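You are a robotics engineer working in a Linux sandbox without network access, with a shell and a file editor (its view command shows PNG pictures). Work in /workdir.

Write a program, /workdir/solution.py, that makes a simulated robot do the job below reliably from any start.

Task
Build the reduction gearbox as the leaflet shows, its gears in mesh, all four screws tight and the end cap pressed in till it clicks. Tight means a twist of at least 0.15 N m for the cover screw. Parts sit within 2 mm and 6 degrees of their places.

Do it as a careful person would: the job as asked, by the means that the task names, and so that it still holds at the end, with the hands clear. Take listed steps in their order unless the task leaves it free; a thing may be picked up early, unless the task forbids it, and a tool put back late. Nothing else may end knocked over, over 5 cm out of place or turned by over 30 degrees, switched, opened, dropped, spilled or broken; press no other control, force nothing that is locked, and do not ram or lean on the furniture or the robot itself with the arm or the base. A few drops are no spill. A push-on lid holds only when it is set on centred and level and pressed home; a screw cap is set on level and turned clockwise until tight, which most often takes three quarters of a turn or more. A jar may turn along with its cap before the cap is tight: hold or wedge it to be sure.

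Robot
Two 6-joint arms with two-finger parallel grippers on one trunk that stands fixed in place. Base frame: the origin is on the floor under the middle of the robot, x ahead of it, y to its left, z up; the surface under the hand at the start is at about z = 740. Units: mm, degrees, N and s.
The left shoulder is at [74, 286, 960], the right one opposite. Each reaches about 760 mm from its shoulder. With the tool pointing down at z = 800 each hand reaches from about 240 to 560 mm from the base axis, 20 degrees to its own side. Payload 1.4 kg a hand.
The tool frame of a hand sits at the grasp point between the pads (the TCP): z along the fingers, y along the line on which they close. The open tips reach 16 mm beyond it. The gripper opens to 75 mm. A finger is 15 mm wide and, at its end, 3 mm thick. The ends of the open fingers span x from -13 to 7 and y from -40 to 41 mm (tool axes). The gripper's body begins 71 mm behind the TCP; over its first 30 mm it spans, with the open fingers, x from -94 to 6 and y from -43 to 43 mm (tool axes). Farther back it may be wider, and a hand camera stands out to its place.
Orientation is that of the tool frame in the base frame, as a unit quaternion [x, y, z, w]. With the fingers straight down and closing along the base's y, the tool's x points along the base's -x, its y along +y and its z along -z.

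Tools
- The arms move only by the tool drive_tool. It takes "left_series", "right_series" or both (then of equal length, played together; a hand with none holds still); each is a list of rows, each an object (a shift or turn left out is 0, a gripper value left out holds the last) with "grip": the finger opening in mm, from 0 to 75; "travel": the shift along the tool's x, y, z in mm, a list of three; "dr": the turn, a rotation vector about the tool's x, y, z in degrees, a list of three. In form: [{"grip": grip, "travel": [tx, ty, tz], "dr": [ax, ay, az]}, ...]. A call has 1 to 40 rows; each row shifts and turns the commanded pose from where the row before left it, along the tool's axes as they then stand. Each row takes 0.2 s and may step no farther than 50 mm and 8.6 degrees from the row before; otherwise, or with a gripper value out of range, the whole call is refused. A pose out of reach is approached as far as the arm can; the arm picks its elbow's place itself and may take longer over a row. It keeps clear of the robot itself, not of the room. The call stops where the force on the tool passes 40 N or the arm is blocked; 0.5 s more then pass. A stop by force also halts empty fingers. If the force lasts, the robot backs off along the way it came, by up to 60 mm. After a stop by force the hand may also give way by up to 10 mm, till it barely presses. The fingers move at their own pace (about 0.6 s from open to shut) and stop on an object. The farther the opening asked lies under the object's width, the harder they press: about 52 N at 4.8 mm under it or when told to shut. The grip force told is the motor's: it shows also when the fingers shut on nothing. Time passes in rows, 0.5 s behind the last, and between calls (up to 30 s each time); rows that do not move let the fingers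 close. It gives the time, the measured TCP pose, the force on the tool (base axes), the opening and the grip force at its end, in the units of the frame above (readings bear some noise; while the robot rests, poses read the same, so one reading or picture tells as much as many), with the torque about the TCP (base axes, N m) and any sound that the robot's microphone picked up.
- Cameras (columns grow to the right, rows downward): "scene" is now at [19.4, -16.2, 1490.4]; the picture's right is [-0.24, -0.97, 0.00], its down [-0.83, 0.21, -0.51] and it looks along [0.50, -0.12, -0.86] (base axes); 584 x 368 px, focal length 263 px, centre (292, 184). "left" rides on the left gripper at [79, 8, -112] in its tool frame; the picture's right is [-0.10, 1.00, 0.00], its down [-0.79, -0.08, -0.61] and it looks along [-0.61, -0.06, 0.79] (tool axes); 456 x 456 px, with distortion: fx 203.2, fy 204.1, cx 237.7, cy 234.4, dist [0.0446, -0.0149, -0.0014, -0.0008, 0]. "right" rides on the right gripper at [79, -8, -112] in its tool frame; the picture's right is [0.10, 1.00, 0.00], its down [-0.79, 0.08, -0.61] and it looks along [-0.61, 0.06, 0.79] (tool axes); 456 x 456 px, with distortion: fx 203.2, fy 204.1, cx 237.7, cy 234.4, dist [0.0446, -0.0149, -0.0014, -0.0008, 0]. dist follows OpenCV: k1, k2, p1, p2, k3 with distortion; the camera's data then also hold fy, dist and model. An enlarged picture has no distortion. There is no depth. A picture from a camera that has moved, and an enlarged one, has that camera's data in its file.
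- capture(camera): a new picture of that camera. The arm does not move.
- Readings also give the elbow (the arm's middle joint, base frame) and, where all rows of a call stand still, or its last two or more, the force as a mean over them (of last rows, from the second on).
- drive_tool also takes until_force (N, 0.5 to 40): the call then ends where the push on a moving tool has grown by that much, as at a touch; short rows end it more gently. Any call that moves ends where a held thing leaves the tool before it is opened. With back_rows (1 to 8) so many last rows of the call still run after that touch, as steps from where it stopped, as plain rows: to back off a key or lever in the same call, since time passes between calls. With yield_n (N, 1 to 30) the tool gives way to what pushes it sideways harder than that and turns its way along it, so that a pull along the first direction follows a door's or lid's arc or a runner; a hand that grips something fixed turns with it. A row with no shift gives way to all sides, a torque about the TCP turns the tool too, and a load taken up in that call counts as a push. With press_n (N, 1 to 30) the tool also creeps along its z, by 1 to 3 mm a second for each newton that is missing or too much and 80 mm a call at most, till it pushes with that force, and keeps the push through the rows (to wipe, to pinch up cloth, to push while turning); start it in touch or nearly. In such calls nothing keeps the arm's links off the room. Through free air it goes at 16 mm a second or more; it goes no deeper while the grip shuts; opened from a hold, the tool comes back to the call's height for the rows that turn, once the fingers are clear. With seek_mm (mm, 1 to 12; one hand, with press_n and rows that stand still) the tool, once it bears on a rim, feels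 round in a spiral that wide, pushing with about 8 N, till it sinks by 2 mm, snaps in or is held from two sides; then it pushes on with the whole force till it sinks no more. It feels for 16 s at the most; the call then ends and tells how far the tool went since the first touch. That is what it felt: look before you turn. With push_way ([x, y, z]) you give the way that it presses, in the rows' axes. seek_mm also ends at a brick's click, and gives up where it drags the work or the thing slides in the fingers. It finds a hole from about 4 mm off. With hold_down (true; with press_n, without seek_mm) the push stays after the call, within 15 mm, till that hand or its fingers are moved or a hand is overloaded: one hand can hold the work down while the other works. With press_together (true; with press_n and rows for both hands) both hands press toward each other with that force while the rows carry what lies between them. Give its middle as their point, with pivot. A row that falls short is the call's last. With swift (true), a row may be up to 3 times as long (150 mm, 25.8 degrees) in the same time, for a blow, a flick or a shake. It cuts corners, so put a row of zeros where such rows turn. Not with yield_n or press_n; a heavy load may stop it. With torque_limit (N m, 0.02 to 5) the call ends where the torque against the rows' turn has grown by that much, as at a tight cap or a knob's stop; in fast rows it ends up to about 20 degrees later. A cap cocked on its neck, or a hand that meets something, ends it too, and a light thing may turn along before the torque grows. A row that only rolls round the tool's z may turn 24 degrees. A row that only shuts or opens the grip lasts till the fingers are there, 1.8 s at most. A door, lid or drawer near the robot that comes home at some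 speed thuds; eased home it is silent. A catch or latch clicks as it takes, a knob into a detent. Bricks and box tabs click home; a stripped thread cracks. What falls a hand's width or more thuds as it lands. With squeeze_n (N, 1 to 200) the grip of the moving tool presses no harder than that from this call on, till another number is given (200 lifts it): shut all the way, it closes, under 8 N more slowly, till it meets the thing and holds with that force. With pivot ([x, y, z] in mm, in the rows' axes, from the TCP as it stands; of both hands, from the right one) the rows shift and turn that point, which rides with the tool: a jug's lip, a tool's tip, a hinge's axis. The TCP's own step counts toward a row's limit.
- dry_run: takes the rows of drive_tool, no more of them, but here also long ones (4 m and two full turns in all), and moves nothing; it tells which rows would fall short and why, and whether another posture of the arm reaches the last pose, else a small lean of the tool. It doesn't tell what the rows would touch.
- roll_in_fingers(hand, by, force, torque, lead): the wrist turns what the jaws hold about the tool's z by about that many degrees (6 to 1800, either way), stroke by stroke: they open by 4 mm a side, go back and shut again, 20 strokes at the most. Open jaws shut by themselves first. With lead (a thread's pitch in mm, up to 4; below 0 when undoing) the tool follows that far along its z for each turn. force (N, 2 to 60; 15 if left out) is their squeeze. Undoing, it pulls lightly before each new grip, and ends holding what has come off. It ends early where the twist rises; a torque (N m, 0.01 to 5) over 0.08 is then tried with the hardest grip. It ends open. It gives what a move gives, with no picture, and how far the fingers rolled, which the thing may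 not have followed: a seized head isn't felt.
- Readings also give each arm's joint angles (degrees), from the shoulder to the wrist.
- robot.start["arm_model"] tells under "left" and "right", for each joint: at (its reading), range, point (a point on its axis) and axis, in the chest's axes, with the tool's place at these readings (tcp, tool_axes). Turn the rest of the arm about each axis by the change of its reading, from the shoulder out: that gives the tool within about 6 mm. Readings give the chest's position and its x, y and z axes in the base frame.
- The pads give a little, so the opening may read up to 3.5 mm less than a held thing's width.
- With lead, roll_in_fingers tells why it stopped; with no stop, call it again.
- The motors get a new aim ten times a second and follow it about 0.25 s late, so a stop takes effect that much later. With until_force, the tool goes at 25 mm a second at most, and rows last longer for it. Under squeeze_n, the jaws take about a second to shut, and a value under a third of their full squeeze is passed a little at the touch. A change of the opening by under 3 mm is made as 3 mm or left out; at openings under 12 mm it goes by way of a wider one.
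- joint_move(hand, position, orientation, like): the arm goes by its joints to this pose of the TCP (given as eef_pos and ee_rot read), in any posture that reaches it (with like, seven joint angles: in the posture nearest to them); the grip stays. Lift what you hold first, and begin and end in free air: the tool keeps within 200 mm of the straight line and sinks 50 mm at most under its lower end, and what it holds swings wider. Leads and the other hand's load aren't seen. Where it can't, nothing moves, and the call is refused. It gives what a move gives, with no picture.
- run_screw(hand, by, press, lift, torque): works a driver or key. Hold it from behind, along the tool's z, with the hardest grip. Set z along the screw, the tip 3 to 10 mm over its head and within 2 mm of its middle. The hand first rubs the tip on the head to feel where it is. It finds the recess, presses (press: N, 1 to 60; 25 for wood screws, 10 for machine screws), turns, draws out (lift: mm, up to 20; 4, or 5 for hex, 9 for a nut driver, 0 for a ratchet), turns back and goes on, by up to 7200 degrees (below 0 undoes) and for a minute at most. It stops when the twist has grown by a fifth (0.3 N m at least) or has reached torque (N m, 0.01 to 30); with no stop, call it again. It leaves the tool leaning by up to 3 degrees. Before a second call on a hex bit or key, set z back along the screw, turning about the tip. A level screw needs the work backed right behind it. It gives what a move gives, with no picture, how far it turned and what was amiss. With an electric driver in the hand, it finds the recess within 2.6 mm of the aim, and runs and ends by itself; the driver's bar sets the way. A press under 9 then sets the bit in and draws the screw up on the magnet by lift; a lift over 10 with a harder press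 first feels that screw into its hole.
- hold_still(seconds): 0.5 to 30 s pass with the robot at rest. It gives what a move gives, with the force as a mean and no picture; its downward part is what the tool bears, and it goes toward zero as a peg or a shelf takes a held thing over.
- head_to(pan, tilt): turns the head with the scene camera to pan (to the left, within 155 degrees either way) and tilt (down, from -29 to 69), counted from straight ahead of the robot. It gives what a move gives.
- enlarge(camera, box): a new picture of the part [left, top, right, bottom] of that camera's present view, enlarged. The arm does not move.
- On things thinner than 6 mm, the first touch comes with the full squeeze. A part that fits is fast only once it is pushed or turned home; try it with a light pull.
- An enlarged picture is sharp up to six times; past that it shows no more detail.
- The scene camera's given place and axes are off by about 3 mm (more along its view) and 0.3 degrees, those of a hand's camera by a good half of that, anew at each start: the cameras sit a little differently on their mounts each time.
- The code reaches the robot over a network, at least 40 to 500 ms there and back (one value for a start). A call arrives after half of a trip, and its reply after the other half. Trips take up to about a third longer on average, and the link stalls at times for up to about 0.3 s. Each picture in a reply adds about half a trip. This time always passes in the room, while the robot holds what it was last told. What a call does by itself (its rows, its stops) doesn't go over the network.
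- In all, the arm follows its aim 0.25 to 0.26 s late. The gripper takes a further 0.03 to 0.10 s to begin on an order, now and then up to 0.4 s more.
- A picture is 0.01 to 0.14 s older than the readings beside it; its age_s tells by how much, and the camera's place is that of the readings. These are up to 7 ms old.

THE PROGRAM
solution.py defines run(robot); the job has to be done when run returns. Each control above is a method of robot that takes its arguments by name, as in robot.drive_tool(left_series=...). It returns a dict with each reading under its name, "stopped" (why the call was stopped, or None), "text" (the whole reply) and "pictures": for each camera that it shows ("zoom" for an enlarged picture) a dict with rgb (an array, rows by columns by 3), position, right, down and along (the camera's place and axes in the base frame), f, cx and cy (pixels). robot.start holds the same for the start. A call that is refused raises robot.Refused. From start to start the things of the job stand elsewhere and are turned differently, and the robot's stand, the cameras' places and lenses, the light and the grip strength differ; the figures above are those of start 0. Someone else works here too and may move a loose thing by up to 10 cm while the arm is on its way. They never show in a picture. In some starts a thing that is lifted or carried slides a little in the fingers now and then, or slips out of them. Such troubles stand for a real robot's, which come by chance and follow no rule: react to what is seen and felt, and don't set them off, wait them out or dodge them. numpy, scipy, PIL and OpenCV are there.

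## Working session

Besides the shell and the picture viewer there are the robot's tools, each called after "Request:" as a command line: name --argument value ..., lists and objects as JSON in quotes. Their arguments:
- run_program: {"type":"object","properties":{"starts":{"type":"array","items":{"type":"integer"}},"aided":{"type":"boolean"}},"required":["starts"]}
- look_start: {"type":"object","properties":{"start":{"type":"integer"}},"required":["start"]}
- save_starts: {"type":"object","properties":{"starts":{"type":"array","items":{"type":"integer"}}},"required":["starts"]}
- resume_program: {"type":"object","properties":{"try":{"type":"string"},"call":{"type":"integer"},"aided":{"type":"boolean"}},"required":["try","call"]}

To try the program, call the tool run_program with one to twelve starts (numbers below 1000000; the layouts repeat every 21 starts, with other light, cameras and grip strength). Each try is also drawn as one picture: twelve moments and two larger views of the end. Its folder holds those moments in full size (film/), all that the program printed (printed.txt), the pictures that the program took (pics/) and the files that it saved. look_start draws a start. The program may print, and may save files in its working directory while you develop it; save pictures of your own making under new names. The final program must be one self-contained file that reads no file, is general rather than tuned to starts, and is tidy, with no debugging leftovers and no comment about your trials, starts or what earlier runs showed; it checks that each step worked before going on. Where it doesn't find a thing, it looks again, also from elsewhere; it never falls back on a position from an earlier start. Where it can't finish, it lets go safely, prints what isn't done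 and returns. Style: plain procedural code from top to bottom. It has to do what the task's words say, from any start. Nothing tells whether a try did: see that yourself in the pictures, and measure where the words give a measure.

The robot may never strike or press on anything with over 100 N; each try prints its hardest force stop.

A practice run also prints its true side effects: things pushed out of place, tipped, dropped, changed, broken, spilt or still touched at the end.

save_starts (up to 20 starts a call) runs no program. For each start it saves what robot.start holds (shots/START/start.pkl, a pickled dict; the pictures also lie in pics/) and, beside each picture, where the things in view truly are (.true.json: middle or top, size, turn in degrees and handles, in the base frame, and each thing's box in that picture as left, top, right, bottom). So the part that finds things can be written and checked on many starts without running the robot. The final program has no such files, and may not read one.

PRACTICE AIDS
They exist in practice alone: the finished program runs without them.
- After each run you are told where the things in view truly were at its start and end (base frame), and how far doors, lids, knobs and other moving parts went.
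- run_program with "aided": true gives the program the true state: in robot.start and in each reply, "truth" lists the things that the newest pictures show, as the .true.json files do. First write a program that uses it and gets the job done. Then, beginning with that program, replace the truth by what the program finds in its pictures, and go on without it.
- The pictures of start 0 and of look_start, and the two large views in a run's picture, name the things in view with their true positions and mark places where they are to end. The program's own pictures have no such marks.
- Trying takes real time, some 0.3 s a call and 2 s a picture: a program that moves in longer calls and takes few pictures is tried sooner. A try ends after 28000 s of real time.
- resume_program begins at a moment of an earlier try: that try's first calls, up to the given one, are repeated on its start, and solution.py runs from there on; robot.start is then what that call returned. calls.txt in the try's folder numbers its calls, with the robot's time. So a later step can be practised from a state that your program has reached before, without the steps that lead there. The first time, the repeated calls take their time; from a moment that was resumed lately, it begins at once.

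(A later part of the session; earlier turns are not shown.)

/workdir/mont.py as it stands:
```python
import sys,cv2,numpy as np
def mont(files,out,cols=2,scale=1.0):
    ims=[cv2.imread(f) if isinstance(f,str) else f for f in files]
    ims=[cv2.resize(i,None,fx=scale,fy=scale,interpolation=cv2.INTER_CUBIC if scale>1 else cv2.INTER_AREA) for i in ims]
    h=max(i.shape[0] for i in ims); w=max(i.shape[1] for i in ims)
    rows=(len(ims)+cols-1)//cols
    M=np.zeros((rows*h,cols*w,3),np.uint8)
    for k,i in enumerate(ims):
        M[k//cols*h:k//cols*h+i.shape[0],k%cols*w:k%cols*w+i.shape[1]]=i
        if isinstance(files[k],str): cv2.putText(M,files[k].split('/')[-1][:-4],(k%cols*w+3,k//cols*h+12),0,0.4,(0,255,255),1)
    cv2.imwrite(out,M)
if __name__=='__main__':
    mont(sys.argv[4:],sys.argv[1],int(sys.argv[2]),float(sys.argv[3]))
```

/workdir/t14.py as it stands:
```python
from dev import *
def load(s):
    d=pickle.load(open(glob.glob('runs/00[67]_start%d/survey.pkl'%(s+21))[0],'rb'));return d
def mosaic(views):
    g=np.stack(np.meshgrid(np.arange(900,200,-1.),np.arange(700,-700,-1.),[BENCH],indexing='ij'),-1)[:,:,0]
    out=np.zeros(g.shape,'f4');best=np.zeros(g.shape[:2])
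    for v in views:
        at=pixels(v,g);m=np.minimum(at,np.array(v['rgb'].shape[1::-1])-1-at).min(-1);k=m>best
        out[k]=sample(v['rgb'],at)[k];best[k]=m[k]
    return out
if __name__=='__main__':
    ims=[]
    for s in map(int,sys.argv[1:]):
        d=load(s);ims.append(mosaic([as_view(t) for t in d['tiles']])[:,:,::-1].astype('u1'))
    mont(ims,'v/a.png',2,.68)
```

```bash
cd /workdir; cat src/6_grasps.py
```

```text
# ---------------------------------------------------------------- choosing grasps

def hold(width, low, tilt, cost=0.0, at=np.eye(4), depth=2.0):
    """A way to hold a thing: in the frame at, the fingers lean by tilt and reach down to the height low."""
    axes, pad = pointing(0, tilt), np.array([3 * np.clip(tilt / 20, -1, 1), 0, 16 - depth])
    below = min(apply(axes, [[6, 0, 16], [-6, 0, 16]] - pad)[:, 2])
    return {"pose": at @ frame(Z * (low - below)) @ axes @ frame(-pad), "width": width, "cost": cost}


def lying_holds(width, height, leaning, low, depth):
    """Ways to hold a thing that leans, round a point of its axis."""
    return [hold(width, low, tilt, 0, frame(Z * height) @ turn(Y, -leaning) @ turn(Z, way), depth)
            for tilt in (-33, -27, -15, 0, 15, 28, 36, 43) for way in (0, 180)]


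def wall_holds(width, low, depth, places):
    """Ways to pinch a wall of the housing or the cover; a place is (x, y, the wall's heading, cost)."""
    return [hold(width, low, tilt, cost, turn(Z, half) @ frame([x, y, 0]) @ turn(Z, angle + way), depth)
            for x, y, angle, cost in places for half in (0, 180) for way in (0, 180) for tilt in TILTS[:-1]]


TILTS = (0, 10, 20, 28, 35, 42, -12)
HOLDS = {
    "cover": [hold(42, 9, tilt, depth=4) for tilt in TILTS],
    "bearing": [hold(28, 2.5, tilt) for tilt in TILTS],
    "cap": [hold(34, 4.5, tilt) for tilt in TILTS],
    "cluster": [hold(17.1, 38.5, tilt, depth=3) for tilt in TILTS],
    "output": [hold(11.6, 56, tilt, depth=9) for tilt in TILTS] + lying_holds(11.6, 58, 90, -9, 6),
    "pinion": [hold(11.6, 56, tilt, depth=9) for tilt in TILTS] + lying_holds(11.6, 58, 90, -9, 6),
    "screw": [hold(13, 16.5, tilt) for tilt in TILTS] + lying_holds(13, 20, 78, -4.7, 3),
}
SLIDING_HOLDS = {
    "housing": wall_holds(11, 22, 12, [(0, 42.5, 0, 0), (35, 42.5, 0, 1), (-35, 42.5, 0, 1), (88, 0, 90, 1.5)]),
    "cover": wall_holds(42, 9, 4, [(0, 0, 0, 0), (35, 0, 0, 0.3)])
    + wall_holds(8.5, 9, 4, [(45 + 17.5 * np.sin(angle), 17.5 * np.cos(angle), -np.degrees(angle), 1)
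                             for angle in np.radians(np.arange(0, 181, 20))]),
}
PRESSING_HOLDS = {"bearing": [hold(19, 8, tilt) for tilt in TILTS], "cap": [hold(0, 12, tilt) for tilt in TILTS]}
REGRASP = 2.0   # what it costs to set a thing down and take it up again


def effort(hand, poses, width, gap, maps):
    """What it costs to have the hand at tool poses with each finger a gap away from the thing."""
    tilt = 180 - lean(poses)
    cost = np.where((tilt < 72) & (abs(poses[..., 2, 1]) < 0.38) & (hand in state["ready"]), (tilt / 45) ** 2, np.inf)
    for failed in state["shunned"]:
        cost += (norm((poses - failed)[..., :2, 3], axis=-1) < 30) * (norm((poses - failed)[..., :3, :3], axis=(-2, -1)) < 0.5)
    near = poses[np.isfinite(cost)]
    reach = np.minimum(room(hand, near), room(hand, raised(near, 50)) + 4)
    cost[np.isfinite(cost)] += np.where(reach > 6, np.clip(1 - reach / 40, 0, 1) + (inverse(hand, near)[0][:, 5] / 130) ** 2, np.inf)
    near = poses[np.isfinite(cost)]
    fingers = np.vstack([both_fingers(width + 2 * gap), both_fingers(width + 4)])
    hitting = clearance(maps[12], near, body_points(hand)) < 4
    cost[np.isfinite(cost)] += np.where(hitting, np.inf, crowding(maps, near, fingers))
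    return cost


def grasp_costs(kind, poses, gap, maps, ways=HOLDS):
    """For each pose of a thing, and each hand's ways to hold it: the least cost, and the grasp for that."""
    spins = turn(Z, np.arange(0, 360, 180 if SHAPES[kind]["hollows"] else 15))
    costs, grasps = [], []
    for hand in SIDE:
        for way in ways[kind]:
            choice = spins @ way["pose"]
            cost = effort(hand, np.array(poses)[:, None] @ choice, way["width"], gap, maps)
            costs.append(cost.min(1) + way["cost"] / 2)
            grasps.append(choice[cost.argmin(1)])
    return np.transpose(costs), np.swapaxes(grasps, 0, 1)


def stage_poses(thing, maps):
    """Poses on free spots of the mat in which a thing can be set down: upright, or as it has lain."""
    kind, leaning = thing["kind"], lean(thing["pose"])
    free = state["mat"] & (maps[1] <= BENCH)
    space = np.minimum(cv2.distanceTransform(free.astype("u1"), cv2.DIST_L2, 5), 75)
    places = MAP_CORNER - np.indices(MAP_SIZE).transpose(1, 2, 0)
    far = np.min([norm(places - arm_base(hand)[:2], axis=2) for hand in SIDE], 0)
    merit = np.where((space > 32) & (far > 270) & (far < 560), space - abs(far - 380) / 5, -np.inf)
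    if kind == "cover":
        turns = [(0, azimuth) for azimuth in np.arange(0.0, 180, 15)]
    else:
        turns = [(leaning, azimuth) for azimuth in np.arange(0.0, 360, 30) if leaning > 45]
        turns += [(0, 0)] * (kind != "screw" or not turns)
    poses = []
    while np.isfinite(merit.max()) and len(poses) < 12 * len(turns):
        spot = places[np.unravel_index(merit.argmax(), MAP_SIZE)]
        merit[norm(places - spot, axis=2) < 70] = -np.inf
        for pose in (resting(kind, spot, *angles) for angles in turns):
            points = apply(pose, SHAPES[kind]["points"])
            if look_up(state["mat"], points).all() and look_up(maps[12], points).max() <= BENCH:
                poses.append(pose)
    return poses


def plan_carry(thing, targets, maps):
    """The first carry on the cheapest way to bring a thing to one of some targets, with up to two stops on the bench."""
    kind = thing["kind"]
    (wide,), (wide_grasps,) = grasp_costs(kind, [thing["pose"]], 6, maps)
    (tight,), (tight_grasps,) = grasp_costs(kind, [thing["pose"]], 3, maps)
    taking = np.minimum(wide, tight + 1.5)
    goals, onward = targets, [0.0] * len(targets)
    putting, releases = grasp_costs(kind, goals, 2.5, maps)
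    stages = stage_poses(thing, maps) if (taking + putting).min() > taking.min() + putting.min() + REGRASP else []
    if stages:
        costs, grasps = grasp_costs(kind, stages, 6, maps)
        last = REGRASP + (costs + putting.min(0)).min(1)
        onward += list(np.minimum(last, REGRASP + ((costs[:, None] + costs).min(2) + last).min(1)))
        goals, putting, releases = goals + stages, np.vstack([putting, costs]), np.vstack([releases, grasps])
    total = taking + putting + np.array(onward)[:, None]
    goal, k = np.unravel_index(total.argmin(), total.shape)
    grasp, gap = (wide_grasps[k], 6) if wide[k] <= taking[k] else (tight_grasps[k], 3)
    return {"cost": total.min(), "thing": thing, "hand": list(SIDE)[k // len(HOLDS[kind])], "grasp": grasp, "gap": gap,
            "width": HOLDS[kind][k % len(HOLDS[kind])]["width"], "final": goal < len(targets),
            "target": goals[goal] @ releases[goal, k] @ inv(grasp)}


def plan_slide(thing, unfitness):
    """The cheapest straight slide of the housing or the cover to a place that is fit for the work. Parts
    are in its way if it would meet them, or if the housing would end between them and the arms."""
    kind, slab = thing["kind"], SHAPES[thing["kind"]]["blocks"][0][:5]
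    parts = [other for other in state["things"] if not SHAPES[other["kind"]]["hollows"]]
    maps, rim = obstacles(thing, *parts), outline(*slab, 1, 8)[0]
    steps = np.mgrid[-280:41:20, -240:241:20, -75:76:15].reshape(3, -1).T[:, None] * np.linspace(0, 1, 11)[:, None]
    paths = frame(steps * [1, 1, 0]) @ thing["pose"] @ turn(Z, steps[..., 2])
    cost = 2 * norm(steps[:, -1] / [100, 100, 60], axis=1) + crowding(maps, paths[:, 1:], rim).max(1)
    for margin, price in ((8, np.inf), (20, 1), (35, 1)):
        cost[~look_up(cv2.erode(state["mat"].astype("u1"), round_kernel(margin)), apply(paths[:, -1], rim)).all(1)] += price
    cost[np.isfinite(cost)] += unfitness(paths[np.isfinite(cost), -1], maps)
    in_way = np.zeros((len(paths), len(parts)), bool)
    for k, part in enumerate(parts):
        spot, size = middle_of(part["kind"], part["pose"]), max(block[2] for block in SHAPES[part["kind"]]["blocks"])
        in_way[:, k] = (block_distance(apply(inv(paths), [spot]), slab + (-99, 99)) < size + 14).any((1, 2))
        back = min(((arm_base(hand) - spot) * [1, 1, 0] for hand in SIDE), key=norm)
        if kind == "housing" and norm(back) > 500:
            lane = spot + np.outer([40, 80, 120], back / norm(back))
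            in_way[:, k] |= (block_distance(apply(inv(paths[:, -1]), lane), slab + (-99, 99)) < 15).any(1)
    cost += REGRASP * in_way.sum(1)
    best = np.argsort(cost)[:150]
    plans = [{"cost": np.inf}]
    for hand in SIDE:
        ways = SLIDING_HOLDS[kind]
        starting = np.array([effort(hand, thing["pose"] @ way["pose"][None], way["width"], 6, maps)[0] + way["cost"] for way in ways])
        for way in (ways[k] for k in np.argsort(starting)[:25] if np.isfinite(starting[k])):
            total = cost[best] + way["cost"] + 2 * effort(hand, paths[best, ::2] @ way["pose"], way["width"], 6, maps).max(1)
            k = best[total.argmin()]
            plans.append({"cost": total.min(), "thing": thing, "hand": hand, "grasp": way["pose"], "gap": 6,
                          "width": way["width"], "path": paths[k], "in way": [parts[n] for n in np.flatnonzero(in_way[k])]})
    return min(plans, key=lambda plan: plan["cost"])


# ---------------------------------------------------------------- looking with the hand camera

def holding(hand):
    """The kind of the thing in a hand, and its pose."""
    thing, grasp = state["held"][hand]
    return thing["kind"], tool(hand) @ inv(grasp)


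def look(camera, model, poses, span, spread, before=(), least=0.45, **scene):
    """Where a camera finds a thing that is expected at one of some poses behind others, or None."""
    view = dict(camera_view(camera, surround(model, poses[0], span + 4)), **scene)
    for other in before:
        hide_thing(view, *other)
    pose, quality = match(view, model, poses, span, spread)
    return pose if quality > least else None


def look_in_hand(hand):
    """Measures how the thing sits in the fingers; it may have slid or swung between the pads."""
    require(opening(hand) > 6, "the part has slipped out of the fingers")
    thing, grasp = state["held"][hand]
    model, pad = SHAPES[thing["kind"]], frame(12 * Z)
    for slides, swings in (((0,), (0,)), ((0, -4, 4), (0, -5, 5, -10, 10, -17, 17))):
        guesses = [tool(hand) @ pad @ twist([x, 0, z, 0, swing, 0]) @ inv(grasp @ pad)
                   for x in slides for z in slides for swing in swings]
        seen = look(hand, model, guesses, 5, (2, 2, 2, 3, 3, 1.5 if model["hollows"] else 0.01), least=0.55)
        if seen is not None:
            state["held"][hand] = thing, inv(seen) @ tool(hand)
            return
    raise Trouble("the part doesn't sit in the fingers as it should")


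def look_at_gearbox(hand, span, *before):
    """The housing's pose as a hand camera sees it now, past some things and what the hand holds."""
    before += (holding(hand),) if state["held"][hand] else ()
    seen = look(hand, gearbox_shape(), [state["housing"]["pose"]], span, (6, 6, 5, 0.7, 0.7, 2), before)
    require(seen is not None, "the gearbox isn't seen where it was")
    state["housing"]["pose"] = standing(*apply(seen, Z * FLANGE)[:2], heading(seen[:3, 0]))
    return seen


# ---------------------------------------------------------------- moving things on the bench

def top_of(kind, pose):
    return max(apply(pose, block_points(block, 3))[:, 2].max() for block in SHAPES[kind]["blocks"])


def forget(thing):
    state["things"] = [other for other in state["things"] if other is not thing]


def pick(plan):
    """Finds a thing with the hand camera and grasps it."""
    hand, thing, grasp = plan["hand"], plan["thing"], plan["grasp"]
    kind, pose, heights = thing["kind"], thing["pose"], obstacles(thing)[0]
    above = top_of(kind, pose) - apply(pose @ grasp, both_fingers(0))[:, 2].min()
    travel(hand, raised(pose @ grasp, above + 35), grip=plan["width"] + 2 * plan["gap"])
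    for span in (24, 6, 4, 4):
        middle = frame(middle_of(kind, pose))
        turns = (0, -15, 15, -30, 30) if span == 24 and lean(pose) > 12 else (0,)
        guesses = [middle @ turn(Z, angle) @ inv(middle) @ pose for angle in turns]
        pose = look(hand, SHAPES[kind], guesses, span, rest_spread(kind, pose, height=4), heights=heights)
        if pose is None and kind != "housing":
            state["ruled out"].append((kind, thing["pose"][:3, 3]))
            forget(thing)
        require(pose is not None, f"the {kind} isn't where it was")
        goal = raised(pose @ grasp, above + 6)
        if span < 24 and norm((goal - tool(hand))[:2, 3]) < 1.2:
            break
        move(hand, [goal])
    move(hand, [pose @ grasp], step=10)
    set_grip(hand, 0)
    state["held"][hand] = thing, inv(pose) @ tool(hand)
    if abs(opening(hand) - plan["width"] + 1) > 3:
        let_go(hand, plan["gap"], above + 20)
        raise Trouble(f"the fingers have missed the {kind}")


def let_go(hand, gap, rise):
    """Opens the fingers by a gap on each side and lifts the hand away."""
    state["held"][hand][0]["pose"], state["held"][hand] = holding(hand)[1], None
    set_grip(hand, opening(hand) + 1.2 + 2 * gap)
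    move(hand, [raised(tool(hand), rise)], step=15)


def set_down(hand, target):
    """Sets the held thing down on the bench."""
    travel(hand, raised(target @ state["held"][hand][1], 14))
    with suppress(Trouble):
        look_in_hand(hand)
    thing, grasp = state["held"][hand]
    move(hand, [raised(target @ grasp, 5)], step=8)
    move(hand, [raised(target @ grasp, -1.5)], step=3)
    let_go(hand, 5, top_of(thing["kind"], target) - BENCH + 10)
    thing["pose"] = target


def put_away(hand):
    """Sets the held thing down on the nearest free spot that suits the way it is held."""
    thing, grasp = state["held"][hand]
    maps = obstacles(thing)
    spins = turn(Z, np.arange(0, 360, 360 if SHAPES[thing["kind"]]["hollows"] else 15))
    poses = (np.array(stage_poses(thing, maps)).reshape(-1, 1, 4, 4) @ spins).reshape(-1, 4, 4)
    cost = effort(hand, poses @ grasp, opening(hand), 6, maps) + norm((poses - tool(hand))[:, :2, 3], axis=1) / 200
    set_down(hand, poses[cost.argmin()] if np.isfinite(cost).any() else thing["pose"])


def fetch(things, targets):
    """Takes up one of some things so that the hand can bring it to one of the targets. Where no one
    grasp will do, it sets the thing down on the way and takes it up anew. Gives the last plan."""
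    for _ in range(4):
        plans = []
        for thing in things:
            plans.append(plan_carry(thing, targets, obstacles(thing)))
            if plans[-1]["cost"] < 3:
                break
        plan = min(plans, key=lambda plan: plan["cost"])
        require(np.isfinite(plan["cost"]), f"the {things[0]['kind']} can't be grasped where it lies")
        pick(plan)
        if plan["final"]:
            return plan
        set_down(plan["hand"], plan["target"])
        things = [plan["thing"]]
    raise Trouble(f"the {things[0]['kind']} can't be brought to its place")


def slide(plan):
    """Pinches the housing or the cover and drags it along a path, with a level force that grows as needed."""
    hand, thing = plan["hand"], plan["thing"]
    pick(plan)
    command = aim = tool(hand)
    goal = plan["path"][-1] @ inv(thing["pose"]) @ command
    load, level = np.zeros(6), [0, 1, 5]
    for _ in range(40):
        here = tool(hand)
        left, lag = (np.r_[(pose - here)[:2, 3], untwist(pose @ inv(here))[5]] for pose in (goal, aim))
        if norm(left / [6, 6, 3]) < 1 or norm(load[:2]) > 32 or abs(load[5]) > 2.6:
            break
        give = jacobian(hand, here)[:, level]
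        load[level] += np.linalg.solve(give.T / np.degrees(STIFFNESS) @ give, lag * [0.001, 0.001, np.radians(1)])
        left *= max(0, 1 - 1 / norm(left / [18, 18, 7]))
        aim = frame([-left[0], -left[1], 0]) @ frame(goal[:3, 3], (turn(Z, -left[2]) @ goal)[:3, :3])
        command, start = straining(hand, aim, load), command
        if drive(hand, [command], step=12, rest=1, start=start)["stopped"]:
            command = tool(hand)
            break
    drive(hand, [tool(hand)], step=12, rest=2, start=command)
    let_go(hand, 6, 45)
    thing["pose"] = standing(*thing["pose"][:2, 3], heading(thing["pose"][:3, 0]))


def relocate(thing, unfitness):
    """Slides the housing or the cover to a better place if that pays, after clearing its way. Tells whether it did."""
    for _ in range(10):
        present = unfitness(thing["pose"][None], obstacles(thing))[0]
        plan = plan_slide(thing, unfitness) if present > 4 else {"cost": np.inf}
        if plan["cost"] + 1 >= present:
            break
        if not plan["in way"]:
            slide(plan)
            return True
        part, maps = plan["in way"][0], obstacles(*plan["in way"][:1])
        for heights in maps.values():
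            paint(heights, apply(plan["path"], outline(0, 0, 115, 70, 30, 0, 20)[0]).reshape(-1, 3), BENCH + 60)
        targets = stage_poses(part, maps)
        require(targets, f"there is no room to move the {part['kind']} aside")
        carry = fetch([part], targets)
        set_down(carry["hand"], carry["target"])
    return False
```

```bash
cd /workdir; cat src/7_steps.py; cat tests/log.py
```

```text
# ---------------------------------------------------------------- building parts in

PITCH, THREAD = 1.25, 8.1   # of the screws, and how far they go into the housing
TIGHT = 0.25                # the twist that ends their turning, in N m
CLEAR = BENCH + 92          # fingertips are clear of the gearbox at this height
SLAB = (6, 6, 1.5, 0.3, 0.3, 2)

# How far over its seat a part is held last, lined up first and last, and sunk.
DESCENTS = {"floor bearing": (5, (62, 10), (4,)), "shaft": (0, (62, 16), (8, 3, -1)), "cover": (0, (50, 12), (4, -1)),
            "end bearing": (11, (48, 37), (27, 17, 9)), "middle bearing": (11, (40, 16), (9,)),
            "screw": (THREAD, (34, 19), (12, 8)), "cap": (3, (35, 9), (4, 1.5))}
# What to try in turn where a part is stopped: shifts along and across the fingers, and a turn for gear teeth.
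NUDGES = [(0, 0, 0), (0, 0, 9), (1.3, 0, -9), (-1.3, 0, 17), (0, 1.3, 4), (0, -1.3, -4), (2.4, 0, 13), (-2.4, 0, -13)]
# How far off in height and lean a part may seem to be when it is home.
HOME = {"bearing": (1.8, 4), "cover": (3, 2), "screw": (2.2, 5), "cap": (2, 4), **dict.fromkeys(SHAFTS, (3.5, 5))}


def sight(hand, seat):
    """The pose of a seat as the hand finds it now. The held cover hides the housing from the hand
    camera, so for the cover the head camera tells how the two lie to each other."""
    kind, pose = holding(hand)
    if kind != "cover":
        return look_at_gearbox(hand, 8) @ seat
    seen = look("scene", SHAPES["cover"], [pose], 12, SLAB)
    require(seen is not None, "the cover isn't seen over the housing")
    return pose @ inv(seen) @ state["housing"]["pose"] @ seat


def align(hand, seat, height, tolerance):
    """Brings the held thing to a height over its seat in the gearbox. Gives the seat's pose as seen."""
    for count in range(5):
        seen = sight(hand, seat)
        miss = (raised(seen, height) - holding(hand)[1])[:3, 3]
        if count == 4 or norm(miss[:2]) < tolerance and abs(miss[2]) < 3:
            return seen
        move(hand, [raised(seen, height) @ state["held"][hand][1]], step=12)


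def sink(hand, seen, heights):
    """Lowers the held thing toward its seat through some heights. Tells whether nothing stopped it."""
    for height in heights:
        move(hand, [raised(seen, height) @ state["held"][hand][1]], step=3)
        if norm((holding(hand)[1] - raised(seen, height))[:3, 3] * [0.6, 0.6, 1]) > 2.5:
            return False
    return True


def insert(hand, seat, descent):
    """Carries the held part to the gearbox, lowers it into a seat and lets it go."""
    _, (first, last), heights = descent
    kind = holding(hand)[0]
    travel(hand, raised(state["housing"]["pose"] @ seat @ state["held"][hand][1], first))
    look_in_hand(hand)
    if kind != "cover":
        look_at_gearbox(hand, 20)
    align(hand, seat, first, 2.5)
    for along, across, angle in NUDGES:
        side = tool(hand)[:3, 1] * [1, 1, 0]
        shift = frame((along * np.cross(side, Z) + across * side) @ state["housing"]["pose"][:3, :3])
        seen = align(hand, shift @ seat @ turn(Z, angle * (kind in SHAFTS)), last, 0.7)
        if sink(hand, seen, heights):
            return let_go(hand, 2.5 if kind == "bearing" else 4, max(CLEAR - apply(tool(hand), 16 * Z)[2], 25))
        move(hand, [raised(seen, last + 1) @ state["held"][hand][1]], step=6)
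        look_in_hand(hand)
    raise Trouble(f"the {kind} doesn't go in")


def offset(thing, seat):
    """How a part lies to a seat: aside, above and leaning."""
    pose = inv(state["housing"]["pose"] @ seat) @ thing["pose"]
    return norm(pose[:2, 3]), pose[2, 3], lean(pose)


def inspect(hand, thing):
    """Measures how a part lies in the gearbox. Gives its pose as the hand finds it."""
    kind, expected = thing["kind"], inv(state["housing"]["pose"]) @ thing["pose"]
    if kind == "cover":
        gearbox, spread = state["housing"]["pose"], (6, 6, 5, 4, 4, 2)
    else:
        gearbox, spread = look_at_gearbox(hand, 10, (kind, thing["pose"])), (2, 2, 4, 5, 5, 0.01)
    guesses = [gearbox @ raised(expected, rise) for rise in (0, -4, -9)]
    seen = look(hand, SHAPES[kind], guesses, 7, spread, heights=obstacles(thing)[0])
    if seen is None:
        forget(thing)
    require(seen is not None, f"the {kind} isn't seen in its seat")
    thing["pose"] = state["housing"]["pose"] @ inv(gearbox) @ seen
    return seen


def press(thing, seat, forces):
    """Presses a bearing or the cap home with the fingertips, harder each time till it clicks."""
    kind, pose = thing["kind"], state["housing"]["pose"] @ seat
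    (costs,), (grasps,) = grasp_costs(kind, [raised(pose, 7)], 0, obstacles(thing), PRESSING_HOLDS)
    costs += np.repeat([0.5 * (hand in state["parked"]) for hand in SIDE], len(TILTS))
    require(np.isfinite(costs.min()), f"the {kind} can't be reached for pressing")
    hand, grasp = list(SIDE)[costs.argmin() // len(TILTS)], seat @ grasps[costs.argmin()]
    clear = max(CLEAR - apply(state["housing"]["pose"] @ grasp, 16 * Z)[2], 25)
    travel(hand, raised(state["housing"]["pose"] @ grasp, clear), grip=PRESSING_HOLDS[kind][0]["width"])
    for height in (clear, 12, 7):
        aim = look_at_gearbox(hand, 20 if height == clear else 8, (kind, thing["pose"])) @ grasp
        command = raised(aim, height)
        move(hand, [command], step=12)
    for force in forces:
        command, start = straining(hand, aim, np.r_[-force * Z, 0, 0, 0]), command
        heard = state["heard"]
        if drive(hand, [command], step=4, rest=2, start=start)["stopped"]:
            command = None
        if command is None or state["heard"] != heard:
            break
    move(hand, [raised(aim, clear)], step=12, start=command)
    set_grip(hand, 45)
    thing["pose"] = raised(pose, 2)
    inspect(hand, thing)


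def plan_strokes(foot, maps):
    """The hand, its grasp and the run of angles that turn a screw best."""
    plans = []
    for hand in SIDE:
        angles = heading(foot - arm_base(hand)) + np.arange(120, -121, -10)
        for tilt in (15, 22, 28, 35):
            grasp = frame(-2 * X) @ hold(13, 18, tilt)["pose"]
            poses = frame(foot) @ turn(Z, angles) @ grasp
            fine = np.isfinite(effort(hand, poses, 13, 5, maps)) & (room(hand, poses) > 14)
            stroke = max((run[good] for run, good in zip(*(np.split(each, np.flatnonzero(~fine)) for each in (angles, fine)))), key=len)
            plans.append((len(stroke) - tilt / 5 - (hand in state["parked"]), hand, grasp, stroke))
    return max(plans, key=lambda plan: plan[0])[1:]


def tighten(thing, seat):
    """Turns a screw by its head, stroke by stroke, till two strokes running end at the tightening twist."""
    hand, grasp, angles = plan_strokes(apply(state["housing"]["pose"], seat[:3, 3]), obstacles(thing))
    require(len(angles) > 6, "the screw can't be reached for turning")

    def at(angle, sunk=0.0):
        return frame(np.r_[foot[:2], max(foot[2] - sunk, bottom)]) @ turn(Z, angle) @ grasp

    def arc(first, last):
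        return np.linspace(first, last, int(abs(last - first) / 22) + 2)[1:]

    foot, bottom = thing["pose"][:3, 3], -np.inf
    travel(hand, raised(at(angles[len(angles) // 2]), 28), grip=23)
    foot = inspect(hand, thing)[:3, 3]
    bottom, heights = foot[2] - offset(thing, seat)[1], obstacles(thing)[0]
    move(hand, [raised(at(angle), 14) for angle in arc(angles[len(angles) // 2], angles[0])], swift=True)
    move(hand, [raised(at(angles[0]), 9)])
    turned = stops = strokes = 0
    while stops < 2 and turned < (THREAD / PITCH + 2.5) * 360 and strokes < 60:
        seen = look(hand, SHAPES["screw"], [frame(foot)], 5, (2, 2, 0.3, 0.3, 0.3, 0.01), heights=heights)
        require(seen is not None, "the screw isn't seen in its hole")
        foot, strokes = seen[:3, 3], strokes + 1
        for _ in range(2):
            if norm((at(angles[0]) - tool(hand))[:3, 3]) > 1.1:
                move(hand, [at(angles[0])], step=8)
        poses = [at(angle, (angles[0] - angle) / 360 * PITCH) for angle in arc(angles[0], angles[-1])]
        stopped = drive(hand, poses, grip=0, start=at(angles[0]), swift=not stops, torque_limit=TIGHT)["stopped"]
        swept = (angles[0] - heading((tool(hand) @ inv(grasp))[:3, 0]) + 20) % 360 - 20
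        if opening(hand) > 6:
            turned, stops = turned + swept, stops + 1 if "torque" in str(stopped) else 0
            foot = foot - Z * swept / 360 * PITCH
        move(hand, [at(angle) for angle in arc(angles[0] - swept, angles[0])], grip=23, swift=True,
             start=None if stopped else poses[-1])
    move(hand, [raised(at(angle), 28) for angle in np.r_[angles[0], arc(angles[0], angles[len(angles) // 2])]], swift=True)
    thing["pose"] = state["housing"]["pose"] @ seat
    inspect(hand, thing)
    require(stops == 2, "the screw doesn't get tight")


# ---------------------------------------------------------------- the steps

def awkwardness(poses, maps):
    """How ill places of the housing suit the work of the two arms."""
    points = apply(poses, [(x, 0, 0) for x in POCKETS] + [(x, y, 0) for x, y in SCREW_HOLES])
    far = np.array([norm((points - arm_base(hand))[..., :2], axis=-1) for hand in SIDE])
    pockets, screws = np.maximum(far[..., :3] - 505, 0) / 60, np.maximum(far[..., 3:].min(0) - 490, 0) / 30
    return (pockets ** 2).sum((0, 2)) + (screws ** 2).sum(1)


def lifting_cost(poses, maps):
    """What it costs to take the cover from places on the bench to the housing."""
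    seats = state["housing"]["pose"] @ frame(FLANGE * Z) @ turn(Z, np.array([0, 180]))
    putting = grasp_costs("cover", seats, 2.5, maps)[0].min(0)
    return (2 * grasp_costs("cover", poses, 6, maps)[0] + putting - putting.min()).min(1)


def prepare():
    """Calibrates the arms, and slides the housing to where both can work on it."""
    calibrate()
    for _ in range(3):
        if relocate(state["housing"], awkwardness):
            calibrate()


def install(kind, seats, descent):
    """Builds a part in at one of some seats, from wherever it lies now, and checks that it is home."""
    seats = [seat for seat in seats if not any(other in SHAFTS and kind in SHAFTS and np.allclose(seat[:2, 3], taken[:2, 3])
                                               for other, taken in state["built"])]
    if not loose(kind) or state["unsure"] and len(loose(kind)) < wanted()[kind]:
        scan(kind)
    require(loose(kind), f"no {kind} is found")
    thing = loose(kind)[0]
    seat = min(seats, key=lambda seat: offset(thing, seat)[0])
    if not np.all(np.abs(offset(thing, seat)) < ((3, 11, 15) if kind in ("bearing", "screw", "cap") else (4, *HOME[kind]))):
        if kind == "cover":
            while relocate(thing, lifting_cost):
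                survey(head_tiles())
                require(loose(kind), "the cover isn't found")
                thing = loose(kind)[0]
            find_housing()
        rise = descent[0]
        plan = fetch(loose(kind), [state["housing"]["pose"] @ raised(seat, rise) for seat in seats])
        thing, seat = plan["thing"], raised(inv(state["housing"]["pose"]) @ plan["target"], -rise)
        insert(plan["hand"], seat, descent)
        inspect(plan["hand"], thing)
        require(np.all(np.abs(offset(thing, seat)) < (5 if kind == "cover" else 3, 11, 15)), f"the {kind} has missed its seat")
    if kind == "screw":
        tighten(thing, seat)
    elif kind == "cap":
        press(thing, seat, (10, 18, 26))
    elif kind == "bearing" and (seat[2, 3] > FLANGE or not np.all(np.abs(offset(thing, seat)[1:]) < HOME[kind])):
        press(thing, seat, (7,))
    require(np.all(np.abs(offset(thing, seat)[1:]) < HOME[kind]), f"the {kind} isn't home")
    forget(thing)
    state["built"].append((kind, seat))


def find_housing():
    """Measures the open gearbox with the head camera."""
    for hand in SIDE:
        park(hand)
    seen = look("scene", gearbox_shape(), [state["housing"]["pose"]], 15, SLAB)
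    require(seen is not None, "the gearbox isn't seen where it was")
    state["housing"]["pose"] = standing(*apply(seen, Z * FLANGE)[:2], heading(seen[:3, 0]))


def free_hands():
    """Puts down what a hand still holds."""
    for hand in SIDE:
        if state["held"][hand] and opening(hand) > 5:
            with suppress(Trouble):
                put_away(hand)
        if state["held"][hand]:
            forget(state["held"][hand][0])
            state["held"][hand] = None
            set_grip(hand, opening(hand) + 10)


def persist(step, *arguments):
    """Does a step; after a trouble it frees the hands, looks at the bench again and starts over.
    Gives the last trouble if the step still fails."""
    state["unsure"], state["shunned"] = False, []
    for attempt in range(6):
        try:
            if attempt and step is not prepare:
                survey(head_tiles())
            return step(*arguments)
        except Trouble as trouble:
            last = trouble
            state["shunned"] += [tool(hand) for hand in SIDE if hand not in state["parked"]]
            state["unsure"] = True
            free_hands()
    return last


# ======== practice-only logging
import pickle, time, os, traceback, gzip
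np.set_printoptions(suppress=True, precision=2, linewidth=200)
DEV = {"n": 0, "fits": [], "step": -1, "resume": None, "until": 99, "troubles": 0}
def log(*a): print("[%d %.0fs]" % (DEV["n"], state.get("read", {}).get("clock", 0)), *a, file=open("log.txt", "a"))
def wrap(f):
    old = globals()[f.__name__[1:]]
    globals()[f.__name__[1:]] = lambda *a, **k: f(old, *a, **k)
def _trouble(self, *a):
    DEV["troubles"] += 1
    log("TROUBLE", *a, "<", [fr.name for fr in traceback.extract_stack()[:-1] if fr.name[0] not in "_<" and "solution" in fr.filename][::-1][:6])
    Exception.__init__(self, *a)
Trouble.__init__ = _trouble
@wrap
def _call(old, control, **k):
    DEV["n"] += 1
    r = old(control, **k)
    if r.get("heard"): log("HEARD", r["heard"])
    if r.get("stopped"): log("STOP", r["stopped"][:90])
    return r
@wrap
def _enlarged(old, *a):
    v = old(*a); v["n"] = DEV["n"]; return v
@wrap
def _fit(old, view, model, pose, *a, **k):
    r = old(view, model, pose, *a, **k)
    if "n" in view:
        kind = [n for n, m in SHAPES.items() if m is model]
        DEV["fits"].append((view["n"], kind[0] if kind else list(state["built"]) if "parts" in model else model, view["pose"], view["f"], view["centre"], r[0], r[1], pose, np.packbits(view["free"] > 0.5) if not DEV["fits"] or DEV["fits"][-1][0] != view["n"] else None))
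    return r
def save(name):
    keep = {k: v for k, v in state.items() if k != "robot"}
    keep["read"] = {k: v for k, v in state["read"].items() if k != "pictures"}
    keep["lens"] = {k: dict(v, rgb=np.zeros(v["rgb"].shape[:2] + (0,)), free=None) for k, v in state["lens"].items()}
    pickle.dump((DEV["n"], keep), gzip.open("%s.pkl.gz" % name, "wb", compresslevel=1))
def restore(robot, path):
    DEV["n"], keep = pickle.load(gzip.open(path, "rb"))
    state.update(keep, robot=robot)
    state["read"].update({k: v for k, v in robot.start.items() if k != "pictures"})
def dump(): pickle.dump(DEV["fits"], open("fits.pkl", "wb"))
@wrap
def _wake(old, robot):
    if DEV["resume"]: restore(robot, "/workdir/runs/%s/step%d.pkl.gz" % DEV["resume"])
    else: old(robot)
@wrap
def _persist(old, step, *a):
    DEV["step"] += 1
    if DEV["resume"] and DEV["step"] < DEV["resume"][1]: return None
    if DEV["step"] > DEV["until"]: return "enough"
    save("step%d" % DEV["step"]); log("==== STEP", DEV["step"], *a[:1])
    try: return old(step, *a)
    finally: dump()
def guarded(f):
    def run(robot):
        try: f(robot)
        except Exception: log(traceback.format_exc()); print(traceback.format_exc()[-300:])
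        finally: dump(); log("END built", len(state["built"]), "troubles", DEV["troubles"])
    return run
run = guarded(run)
def F(hand, what=""):
    r = state["read"]; log(what, "at", tool(hand)[:3, 3].round(1), "F", r[hand + "_contact_force"], "T", r[hand + "_wrist_torque"], "open", opening(hand), r[hand + "_grip_force"])
def rel(pose, H=None):
    H = state["housing"]["pose"] if H is None else H
    p = inv(H) @ pose
    return "%s lean %.1f" % (p[:3, 3].round(2), lean(p))
def snap(hand, size=1.0):
    c = tool(hand) @ state["mount"][hand]; w = dict(state["lens"][hand], pose=c)
    enlarged(hand, w, pixels(w, apply(tool(hand), [0, 0, 16])), size); log(" snap")
@wrap
def _look(old, hand, model, poses, *a, **k):
    r = old(hand, model, poses, *a, **k)
    log("   look", hand[0], ([n for n, m in SHAPES.items() if m is model] + ["gearbox"])[0], "q %.2f" % max(f[6] for f in DEV["fits"][-3:] if f[0] == DEV["n"]), None if r is None else untwist(inv(poses[0]) @ r).round(1))
    return r
@wrap
def _sink(old, hand, seen, heights):
    for h in heights:
        ok = old(hand, seen, [h]); log("  sink", h, "ok" if ok else "BLOCKED", rel(holding(hand)[1], seen), state["read"][hand + "_contact_force"])
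        if not ok: return False
    return True
@wrap
def _align(old, hand, seat, height, *a, **k):
    r = old(hand, seat, height, *a, **k); log("  aligned", height, rel(holding(hand)[1], r)); return r
@wrap
def _plan_carry(old, thing, *a, **k):
    t = time.process_time(); p = old(thing, *a, **k)
    log(" plan", thing["kind"], thing["pose"][:3, 3].round(), "lean %.0f" % lean(thing["pose"]), p["hand"], "cost %.2f" % p["cost"], "final" if p["final"] else "stage %s lean %.0f" % (p["target"][:3, 3].round(), lean(p["target"])),
        "w", p["width"], "gap", p["gap"], "tilts %.0f %.0f" % tuple(np.degrees(np.arcsin(-(q @ p["grasp"])[2, 0])) for q in (thing["pose"], p["target"])), "%.1fs" % (time.process_time() - t))
    return p
@wrap
def _plan_slide(old, thing, *a):
    t = time.process_time(); p = old(thing, *a)
    if np.isfinite(p["cost"]): log(" SLIDE plan", thing["kind"], p["hand"], "%.1f" % p["cost"], p["path"][0][:2, 3].round(), "->", p["path"][-1][:2, 3].round(), "yaw %.0f -> %.0f" % tuple(heading(p["path"][k][:3, 0]) for k in (0, -1)), "w", p["width"], "at", p["grasp"][:2, 3].round(), "tilt %.0f" % (180 - lean(p["grasp"])), [t["kind"] for t in p["in way"]], "%.1fs" % (time.process_time() - t))
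    else: log(" SLIDE plan none")
    return p
@wrap
def _pick(old, plan):
    log(" PICK", plan["thing"]["kind"], plan["hand"])
    old(plan)
    log("  picked", opening(plan["hand"]), state["read"][plan["hand"] + "_grip_force"], untwist(inv(plan["grasp"]) @ state["held"][plan["hand"]][1]).round(1))
@wrap
def _straining(old, hand, pose, load):
    log("   strain", load.round(1), "at", tool(hand)[:3, 3].round(1), "aim-here", (pose - tool(hand))[:3, 3].round(1), untwist(pose @ inv(tool(hand)))[5].round(1), "F", state["read"][hand + "_contact_force"], "open", opening(hand))
    return old(hand, pose, load)
@wrap
def _survey(old, tiles):
    t = time.process_time(); old(tiles)
    log(" SURVEY %.0fs" % (time.process_time() - t), "yaw %.1f" % heading(state["housing"]["pose"][:3, 0]), " ".join("%s%s%s" % (t["kind"][:3], middle_of(t["kind"], t["pose"])[:2].round().astype(int), "L%.0f" % lean(t["pose"]) if lean(t["pose"]) > 3 else "") for t in state["things"]))
@wrap
def _scan(old, kind):
    log(" SCAN", kind); old(kind); log(" scanned", [t["pose"][:3, 3].round() for t in loose(kind)])
@wrap
def _solve_offsets(old, s):
    r = old(s); log("   offsets", s[-1][0], state["offsets"][s[-1][0]].round(1), "misses", r[1].round(1)); return r
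@wrap
def _inspect(old, hand, thing):
    r = old(hand, thing); log("  INSPECT", thing["kind"], rel(thing["pose"])); return r
@wrap
def _plan_strokes(old, foot, maps):
    r = old(foot, maps); log("  strokes", r[0], "tilt %.0f" % (180 - lean(r[1])), "range", 10 * len(r[2]) - 10); return r
@wrap
def _set_down(old, hand, target):
    log(" SET DOWN", target[:3, 3].round(), "lean %.0f" % lean(target)); old(hand, target)
@wrap
def _drive(old, hand, poses, *a, **k):
    r = old(hand, poses, *a, **k)
    if "torque_limit" in k: log("   stroke", (inv(tool(hand)) @ poses[-1])[:3, 3].round(1), "z %.1f" % poses[-1][2, 3], opening(hand), r[hand + "_wrist_torque"][2])
    return r
```

```bash
cd /workdir; grep -n "SURVEY\|STEP\|TROUBLE" runs/030_start56/log.txt | head -14 | cut -c1-330;  grep -n "SURVEY\|STEP\|TROUBLE" runs/030_start60/log.txt | head -16 | cut -c1-330; cat dev.py layouts.py show.py
```

```text
1:[2 1s] ==== STEP 0
2:[10 10s]  SURVEY 11s yaw 91.1 hou[380  90] bea[546 139] bea[382 319] bea[465 256] bea[602 130] bea[485  16] bea[484  67] clu[691 414] out[425 488] cap[558 -80] pin[654 190] scr[ 329 -145]L77 scr[348 -90]L77 scr[ 479 -109]L78 scr[ 531 -212]L78
11:[30 78s]  SURVEY 10s yaw 92.8 hou[380 102] bea[546 156] bea[462 271] bea[602 147] bea[377 331] bea[485  81] bea[487  30] clu[683 435] out[416 503] cap[563 -64] pin[652 209] scr[ 337 -135]L77 scr[354 -79]L77 scr[484 -94]L78 scr[ 539 -196]L78
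12:[30 78s] ==== STEP 1 bearing
32:[55 131s] ==== STEP 2 bearing
38:[65 147s] TROUBLE the fingers have missed the bearing < ['pick', 'fetch', 'install', 'persist', 'run', 'run']
39:[72 153s]  SURVEY 10s yaw 92.7 hou[380 102] bea[462 271] bea[546 156] bea[602 147] bea[377 331] bea[487  33] clu[683 435] out[416 503] cap[563 -63] pin[652 209] scr[ 337 -135]L76 scr[354 -79]L77 scr[484 -94]L78 scr[ 539 -197]L78
56:[90 196s] ==== STEP 3 bearing
74:[110 225s] ==== STEP 4 output
97:[138 266s] ==== STEP 5 cluster
120:[166 309s] ==== STEP 6 pinion
153:[211 372s] ==== STEP 7 cover
156:[229 424s] TROUBLE no cover is found < ['require', 'install', 'persist', 'run', 'run']
157:[236 431s]  SURVEY 11s yaw 92.8 hou[380 102] bea[462 271] bea[377 331] bea[601 147] cap[563 -64] scr[ 337 -135]L77 scr[354 -79]L77 scr[484 -94]L78 scr[ 539 -197]L78
1:[2 1s] ==== STEP 0
2:[10 10s]  SURVEY 11s yaw 127.8 hou[361 -50] bea[645 400] bea[468 223] bea[381 387] bea[301 316] bea[298 385] bea[387 148] clu[638 269] out[384 245] cap[529 -18] pin[449 472] scr[ 353 -274] scr[533 -83]L77 scr[ 474 -220]L79 scr[ 598 -238]L79
11:[30 71s]  SURVEY 11s yaw 125.7 hou[360 -56] bea[661 383] bea[313 382] bea[477 213] bea[397 380] bea[314 312] bea[393 142] clu[648 252] out[394 237] cap[528 -29] pin[467 463] scr[ 343 -278] scr[530 -95]L78 scr[ 466 -229]L79 scr[ 588 -251]L79
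12:[30 71s] ==== STEP 1 bearing
32:[55 118s] ==== STEP 2 bearing
76:[115 181s] ==== STEP 3 bearing
96:[139 212s] ==== STEP 4 output
100:[141 217s] TROUBLE the output isn't where it was < ['require', 'pick', 'fetch', 'install', 'persist', 'run']
101:[148 221s]  SURVEY 13s yaw 125.9 hou[359 -55] bea[661 383] bea[313 382] bea[397 380] clu[649 252] out[380 264]L21 cap[528 -29] pin[467 463] scr[ 343 -278] scr[530 -95]L77 scr[ 466 -229]L79 scr[ 588 -251]L79
125:[179 274s] ==== STEP 5 cluster
146:[203 307s] ==== STEP 6 pinion
167:[227 341s] ==== STEP 7 cover
170:[245 391s] TROUBLE no cover is found < ['require', 'install', 'persist', 'run', 'run']
171:[252 398s]  SURVEY 10s yaw 125.7 hou[360 -56] bea[661 383] bea[313 382] bea[397 380] cap[528 -29] scr[ 343 -278] scr[530 -95]L78 scr[ 466 -229]L79 scr[ 588 -251]L79
174:[269 453s] TROUBLE no cover is found < ['require', 'install', 'persist', 'run', 'run']
175:[276 460s]  SURVEY 13s yaw 125.7 hou[360 -56] bea[661 383] bea[313 382] bea[397 380] cap[528 -29] scr[ 343 -278] scr[530 -95]L78 scr[ 466 -229]L79 scr[ 588 -251]L79
"Development helpers: loads the program's parts without its run()."
import glob,pickle,sys,time
for _f in sorted(glob.glob('/workdir/src/[0-8]*.py')): exec(compile(open(_f).read(),_f,'exec'))
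from mont import mont
np.set_printoptions(suppress=True,precision=2,linewidth=170)
def draw(view,items,k=1,gamma=.7):
    im=(255*(np.clip(view['rgb'][:,:,::-1],0,255)/255)**gamma).astype('u1')
    im=cv2.resize(im,None,fx=k,fy=k,interpolation=cv2.INTER_CUBIC)
    for kind,pose in items:
        _,at,n,pol=visible_edges(view,SHAPES[kind] if isinstance(kind,str) else kind,pose)
        for u,s in zip((at+.5)*k-.5,in_sight(view,at)):
            if abs(u).max()<5000: cv2.circle(im,tuple((u*16).astype(int)),9,(0,255,255) if s else (255,0,255),-1,cv2.LINE_AA,4)
    return im

import gzip
def log(*a): print(*a)
def load_state(p):
    n,k=pickle.load(gzip.open(glob.glob('/workdir/runs/'+p.replace('_','_start',1)+'.pkl.gz')[0],'rb'));state.update(k);return n
"Offline states of the 20 surveyed layouts: python layouts.py [n...] rebuilds and checks them."
from dev import *
from t14 import load
NAME={'gearbox housing':'housing','gearbox cover':'cover','sealed bearing':'bearing','end cap':'cap','cluster gear shaft':'cluster','input pinion shaft':'pinion'}
def kind_of(n): return NAME.get(n) or ('output' if 'output' in n else 'screw' if 'screw' in n else None)
def layout(s):
    state.clear();state.update(pickle.load(gzip.open('/workdir/v/layout%d.pkl.gz'%s,'rb')));state.update(ready=set(SIDE),shunned=[])
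def picture(marks=(),k=.6):
    h=obstacles()[1];im=cv2.applyColorMap(np.clip((h-BENCH)*2.5+40*(h>BENCH),0,255).astype('u1'),cv2.COLORMAP_JET);im[(h<=BENCH)]=(60,60,60);im[state['mat']&(h<=BENCH)]=(200,200,200)
    for kind,pose,c in marks:
        cv2.polylines(im,[cv2.convexHull(cell(apply(pose,SHAPES[kind]['points'])).astype('i4'))],True,c,2)
    for hnd in SIDE: cv2.circle(im,tuple(cell(arm_base(hnd)).astype(int).tolist()),478,(0,0,0),1)
    return cv2.resize(im[100:660,100:1300],None,fx=k,fy=k,interpolation=cv2.INTER_AREA)
if __name__=='__main__':
  for s in (map(int,sys.argv[1:]) if len(sys.argv)>1 else range(20)):
    d=load(s);t=time.time();state.clear()
    state['ruled out']=[];state.update(things=[],built=[],parked=set(),ready=set(SIDE),shunned=[],housing={"kind":"housing","pose":standing(500,0,90)},held=dict.fromkeys(SIDE),offsets=dict.fromkeys(SIDE,np.zeros(6)))
    state['head error']=np.eye(4)
    tiles=[as_view(p) for p in d['tiles']];hv=as_view(d['housing'])
    H=find_slab(stitch(tiles),SHAPES['housing']);H6,q6=fit(hv,SHAPES['housing'],H,(20,20,20,3,3,3))
    tr=[t for t in d['truth'] if 'housing' in t['name']][0];state['head error']=standing(*tr['centre'][:2],heading(H6[:3,0]))@inv(H6)
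    survey(tiles);things=state['things']
    o='%d %.1fs'%(s,time.time()-t);used=set();E=[]
    for tr in d['truth']:
        k=kind_of(tr['name'])
        if not k: continue
        c=[(norm((middle_of(k,th['pose'])-tr['centre'])[:2]),i) for i,th in enumerate(things) if th['kind']==k]
        e,i=min(c) if c else (99,-1)
        if e>9: o+=' MISS %s %s'%(k,tr['centre'])
        else:
            used.add(i);E.append(e)
            if abs(lean(things[i]['pose'])-tr['tilt'])>6: o+=' LEAN %s %.0f/%d'%(k,lean(things[i]['pose']),tr['tilt'])
    for i,th in enumerate(things):
        if i not in used: o+=' EXTRA %s %s'%(th['kind'],middle_of(th['kind'],th['pose']).round())
    print(o,'err %.1f'%max(E))
    pickle.dump(dict(state),gzip.open('v/layout%d.pkl.gz'%s,'wb',compresslevel=1))
"python show.py RUNDIR n1 n2 ... : overlays the best fits of these calls' pictures -> v/a.png"
from dev import *
import os
def files(run):
    ns=[int(l.split()[0]) for l in open(run+'/calls.txt') if 'enlarge' in l];fs=sorted(glob.glob(run+'/pics/*_zoom.png'),key=lambda f:int(os.path.basename(f).split('_')[0]))
    return dict(zip(ns[::-1],fs[::-1]))
def model(m):
    if isinstance(m,list): state['built']=m;return gearbox_shape()
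    return m
def overlay(run,n,k=1,F=None):
    F=F if F is not None else pickle.load(open(run+'/fits.pkl','rb'))
    f=files(run)[n]
    rgb=cv2.imread(f)[:,:,::-1].astype('f4');mine=[x for x in F if x[0]==n];best={}
    for x in mine:
        key=x[1] if isinstance(x[1],str) else 'other'
        if key not in best or x[6]>=best[key][6]-.03: best[key]=x
    if not mine: im=cv2.resize((255*(rgb[:,:,::-1]/255)**.7).astype('u1'),None,fx=k,fy=k)
    else:
        x=mine[0];view=dict(rgb=rgb,pose=x[2],f=x[3],centre=x[4],free=np.ones(rgb.shape[:2],'f4'),floor=-np.inf)
        im=draw(view,[(model(b[1]),b[5]) for b in best.values()],k)
    cv2.putText(im,'%d '%n+' '.join('%s %.2f'%(key,b[6]) for key,b in best.items()),(4,14),0,.5,(255,255,255),1,cv2.LINE_AA)
    return im
if __name__=='__main__':
    ims=[];k=1;cols=4
    for a in sys.argv[1:]:
        if a[0]=='k': k=float(a[1:])
        elif a[0]=='c': cols=int(a[1:])
        elif '_' in a: run=glob.glob('runs/'+a.replace('_','_start'))[0]
        elif '-' in a:
            lo,hi=map(int,a.split('-'));ims+=[overlay(run,n,k) for n in range(lo,hi+1) if n in files(run)]
        else: ims.append(overlay(run,int(a),k))
    mont(ims,'v/a.png',cols,1)
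```

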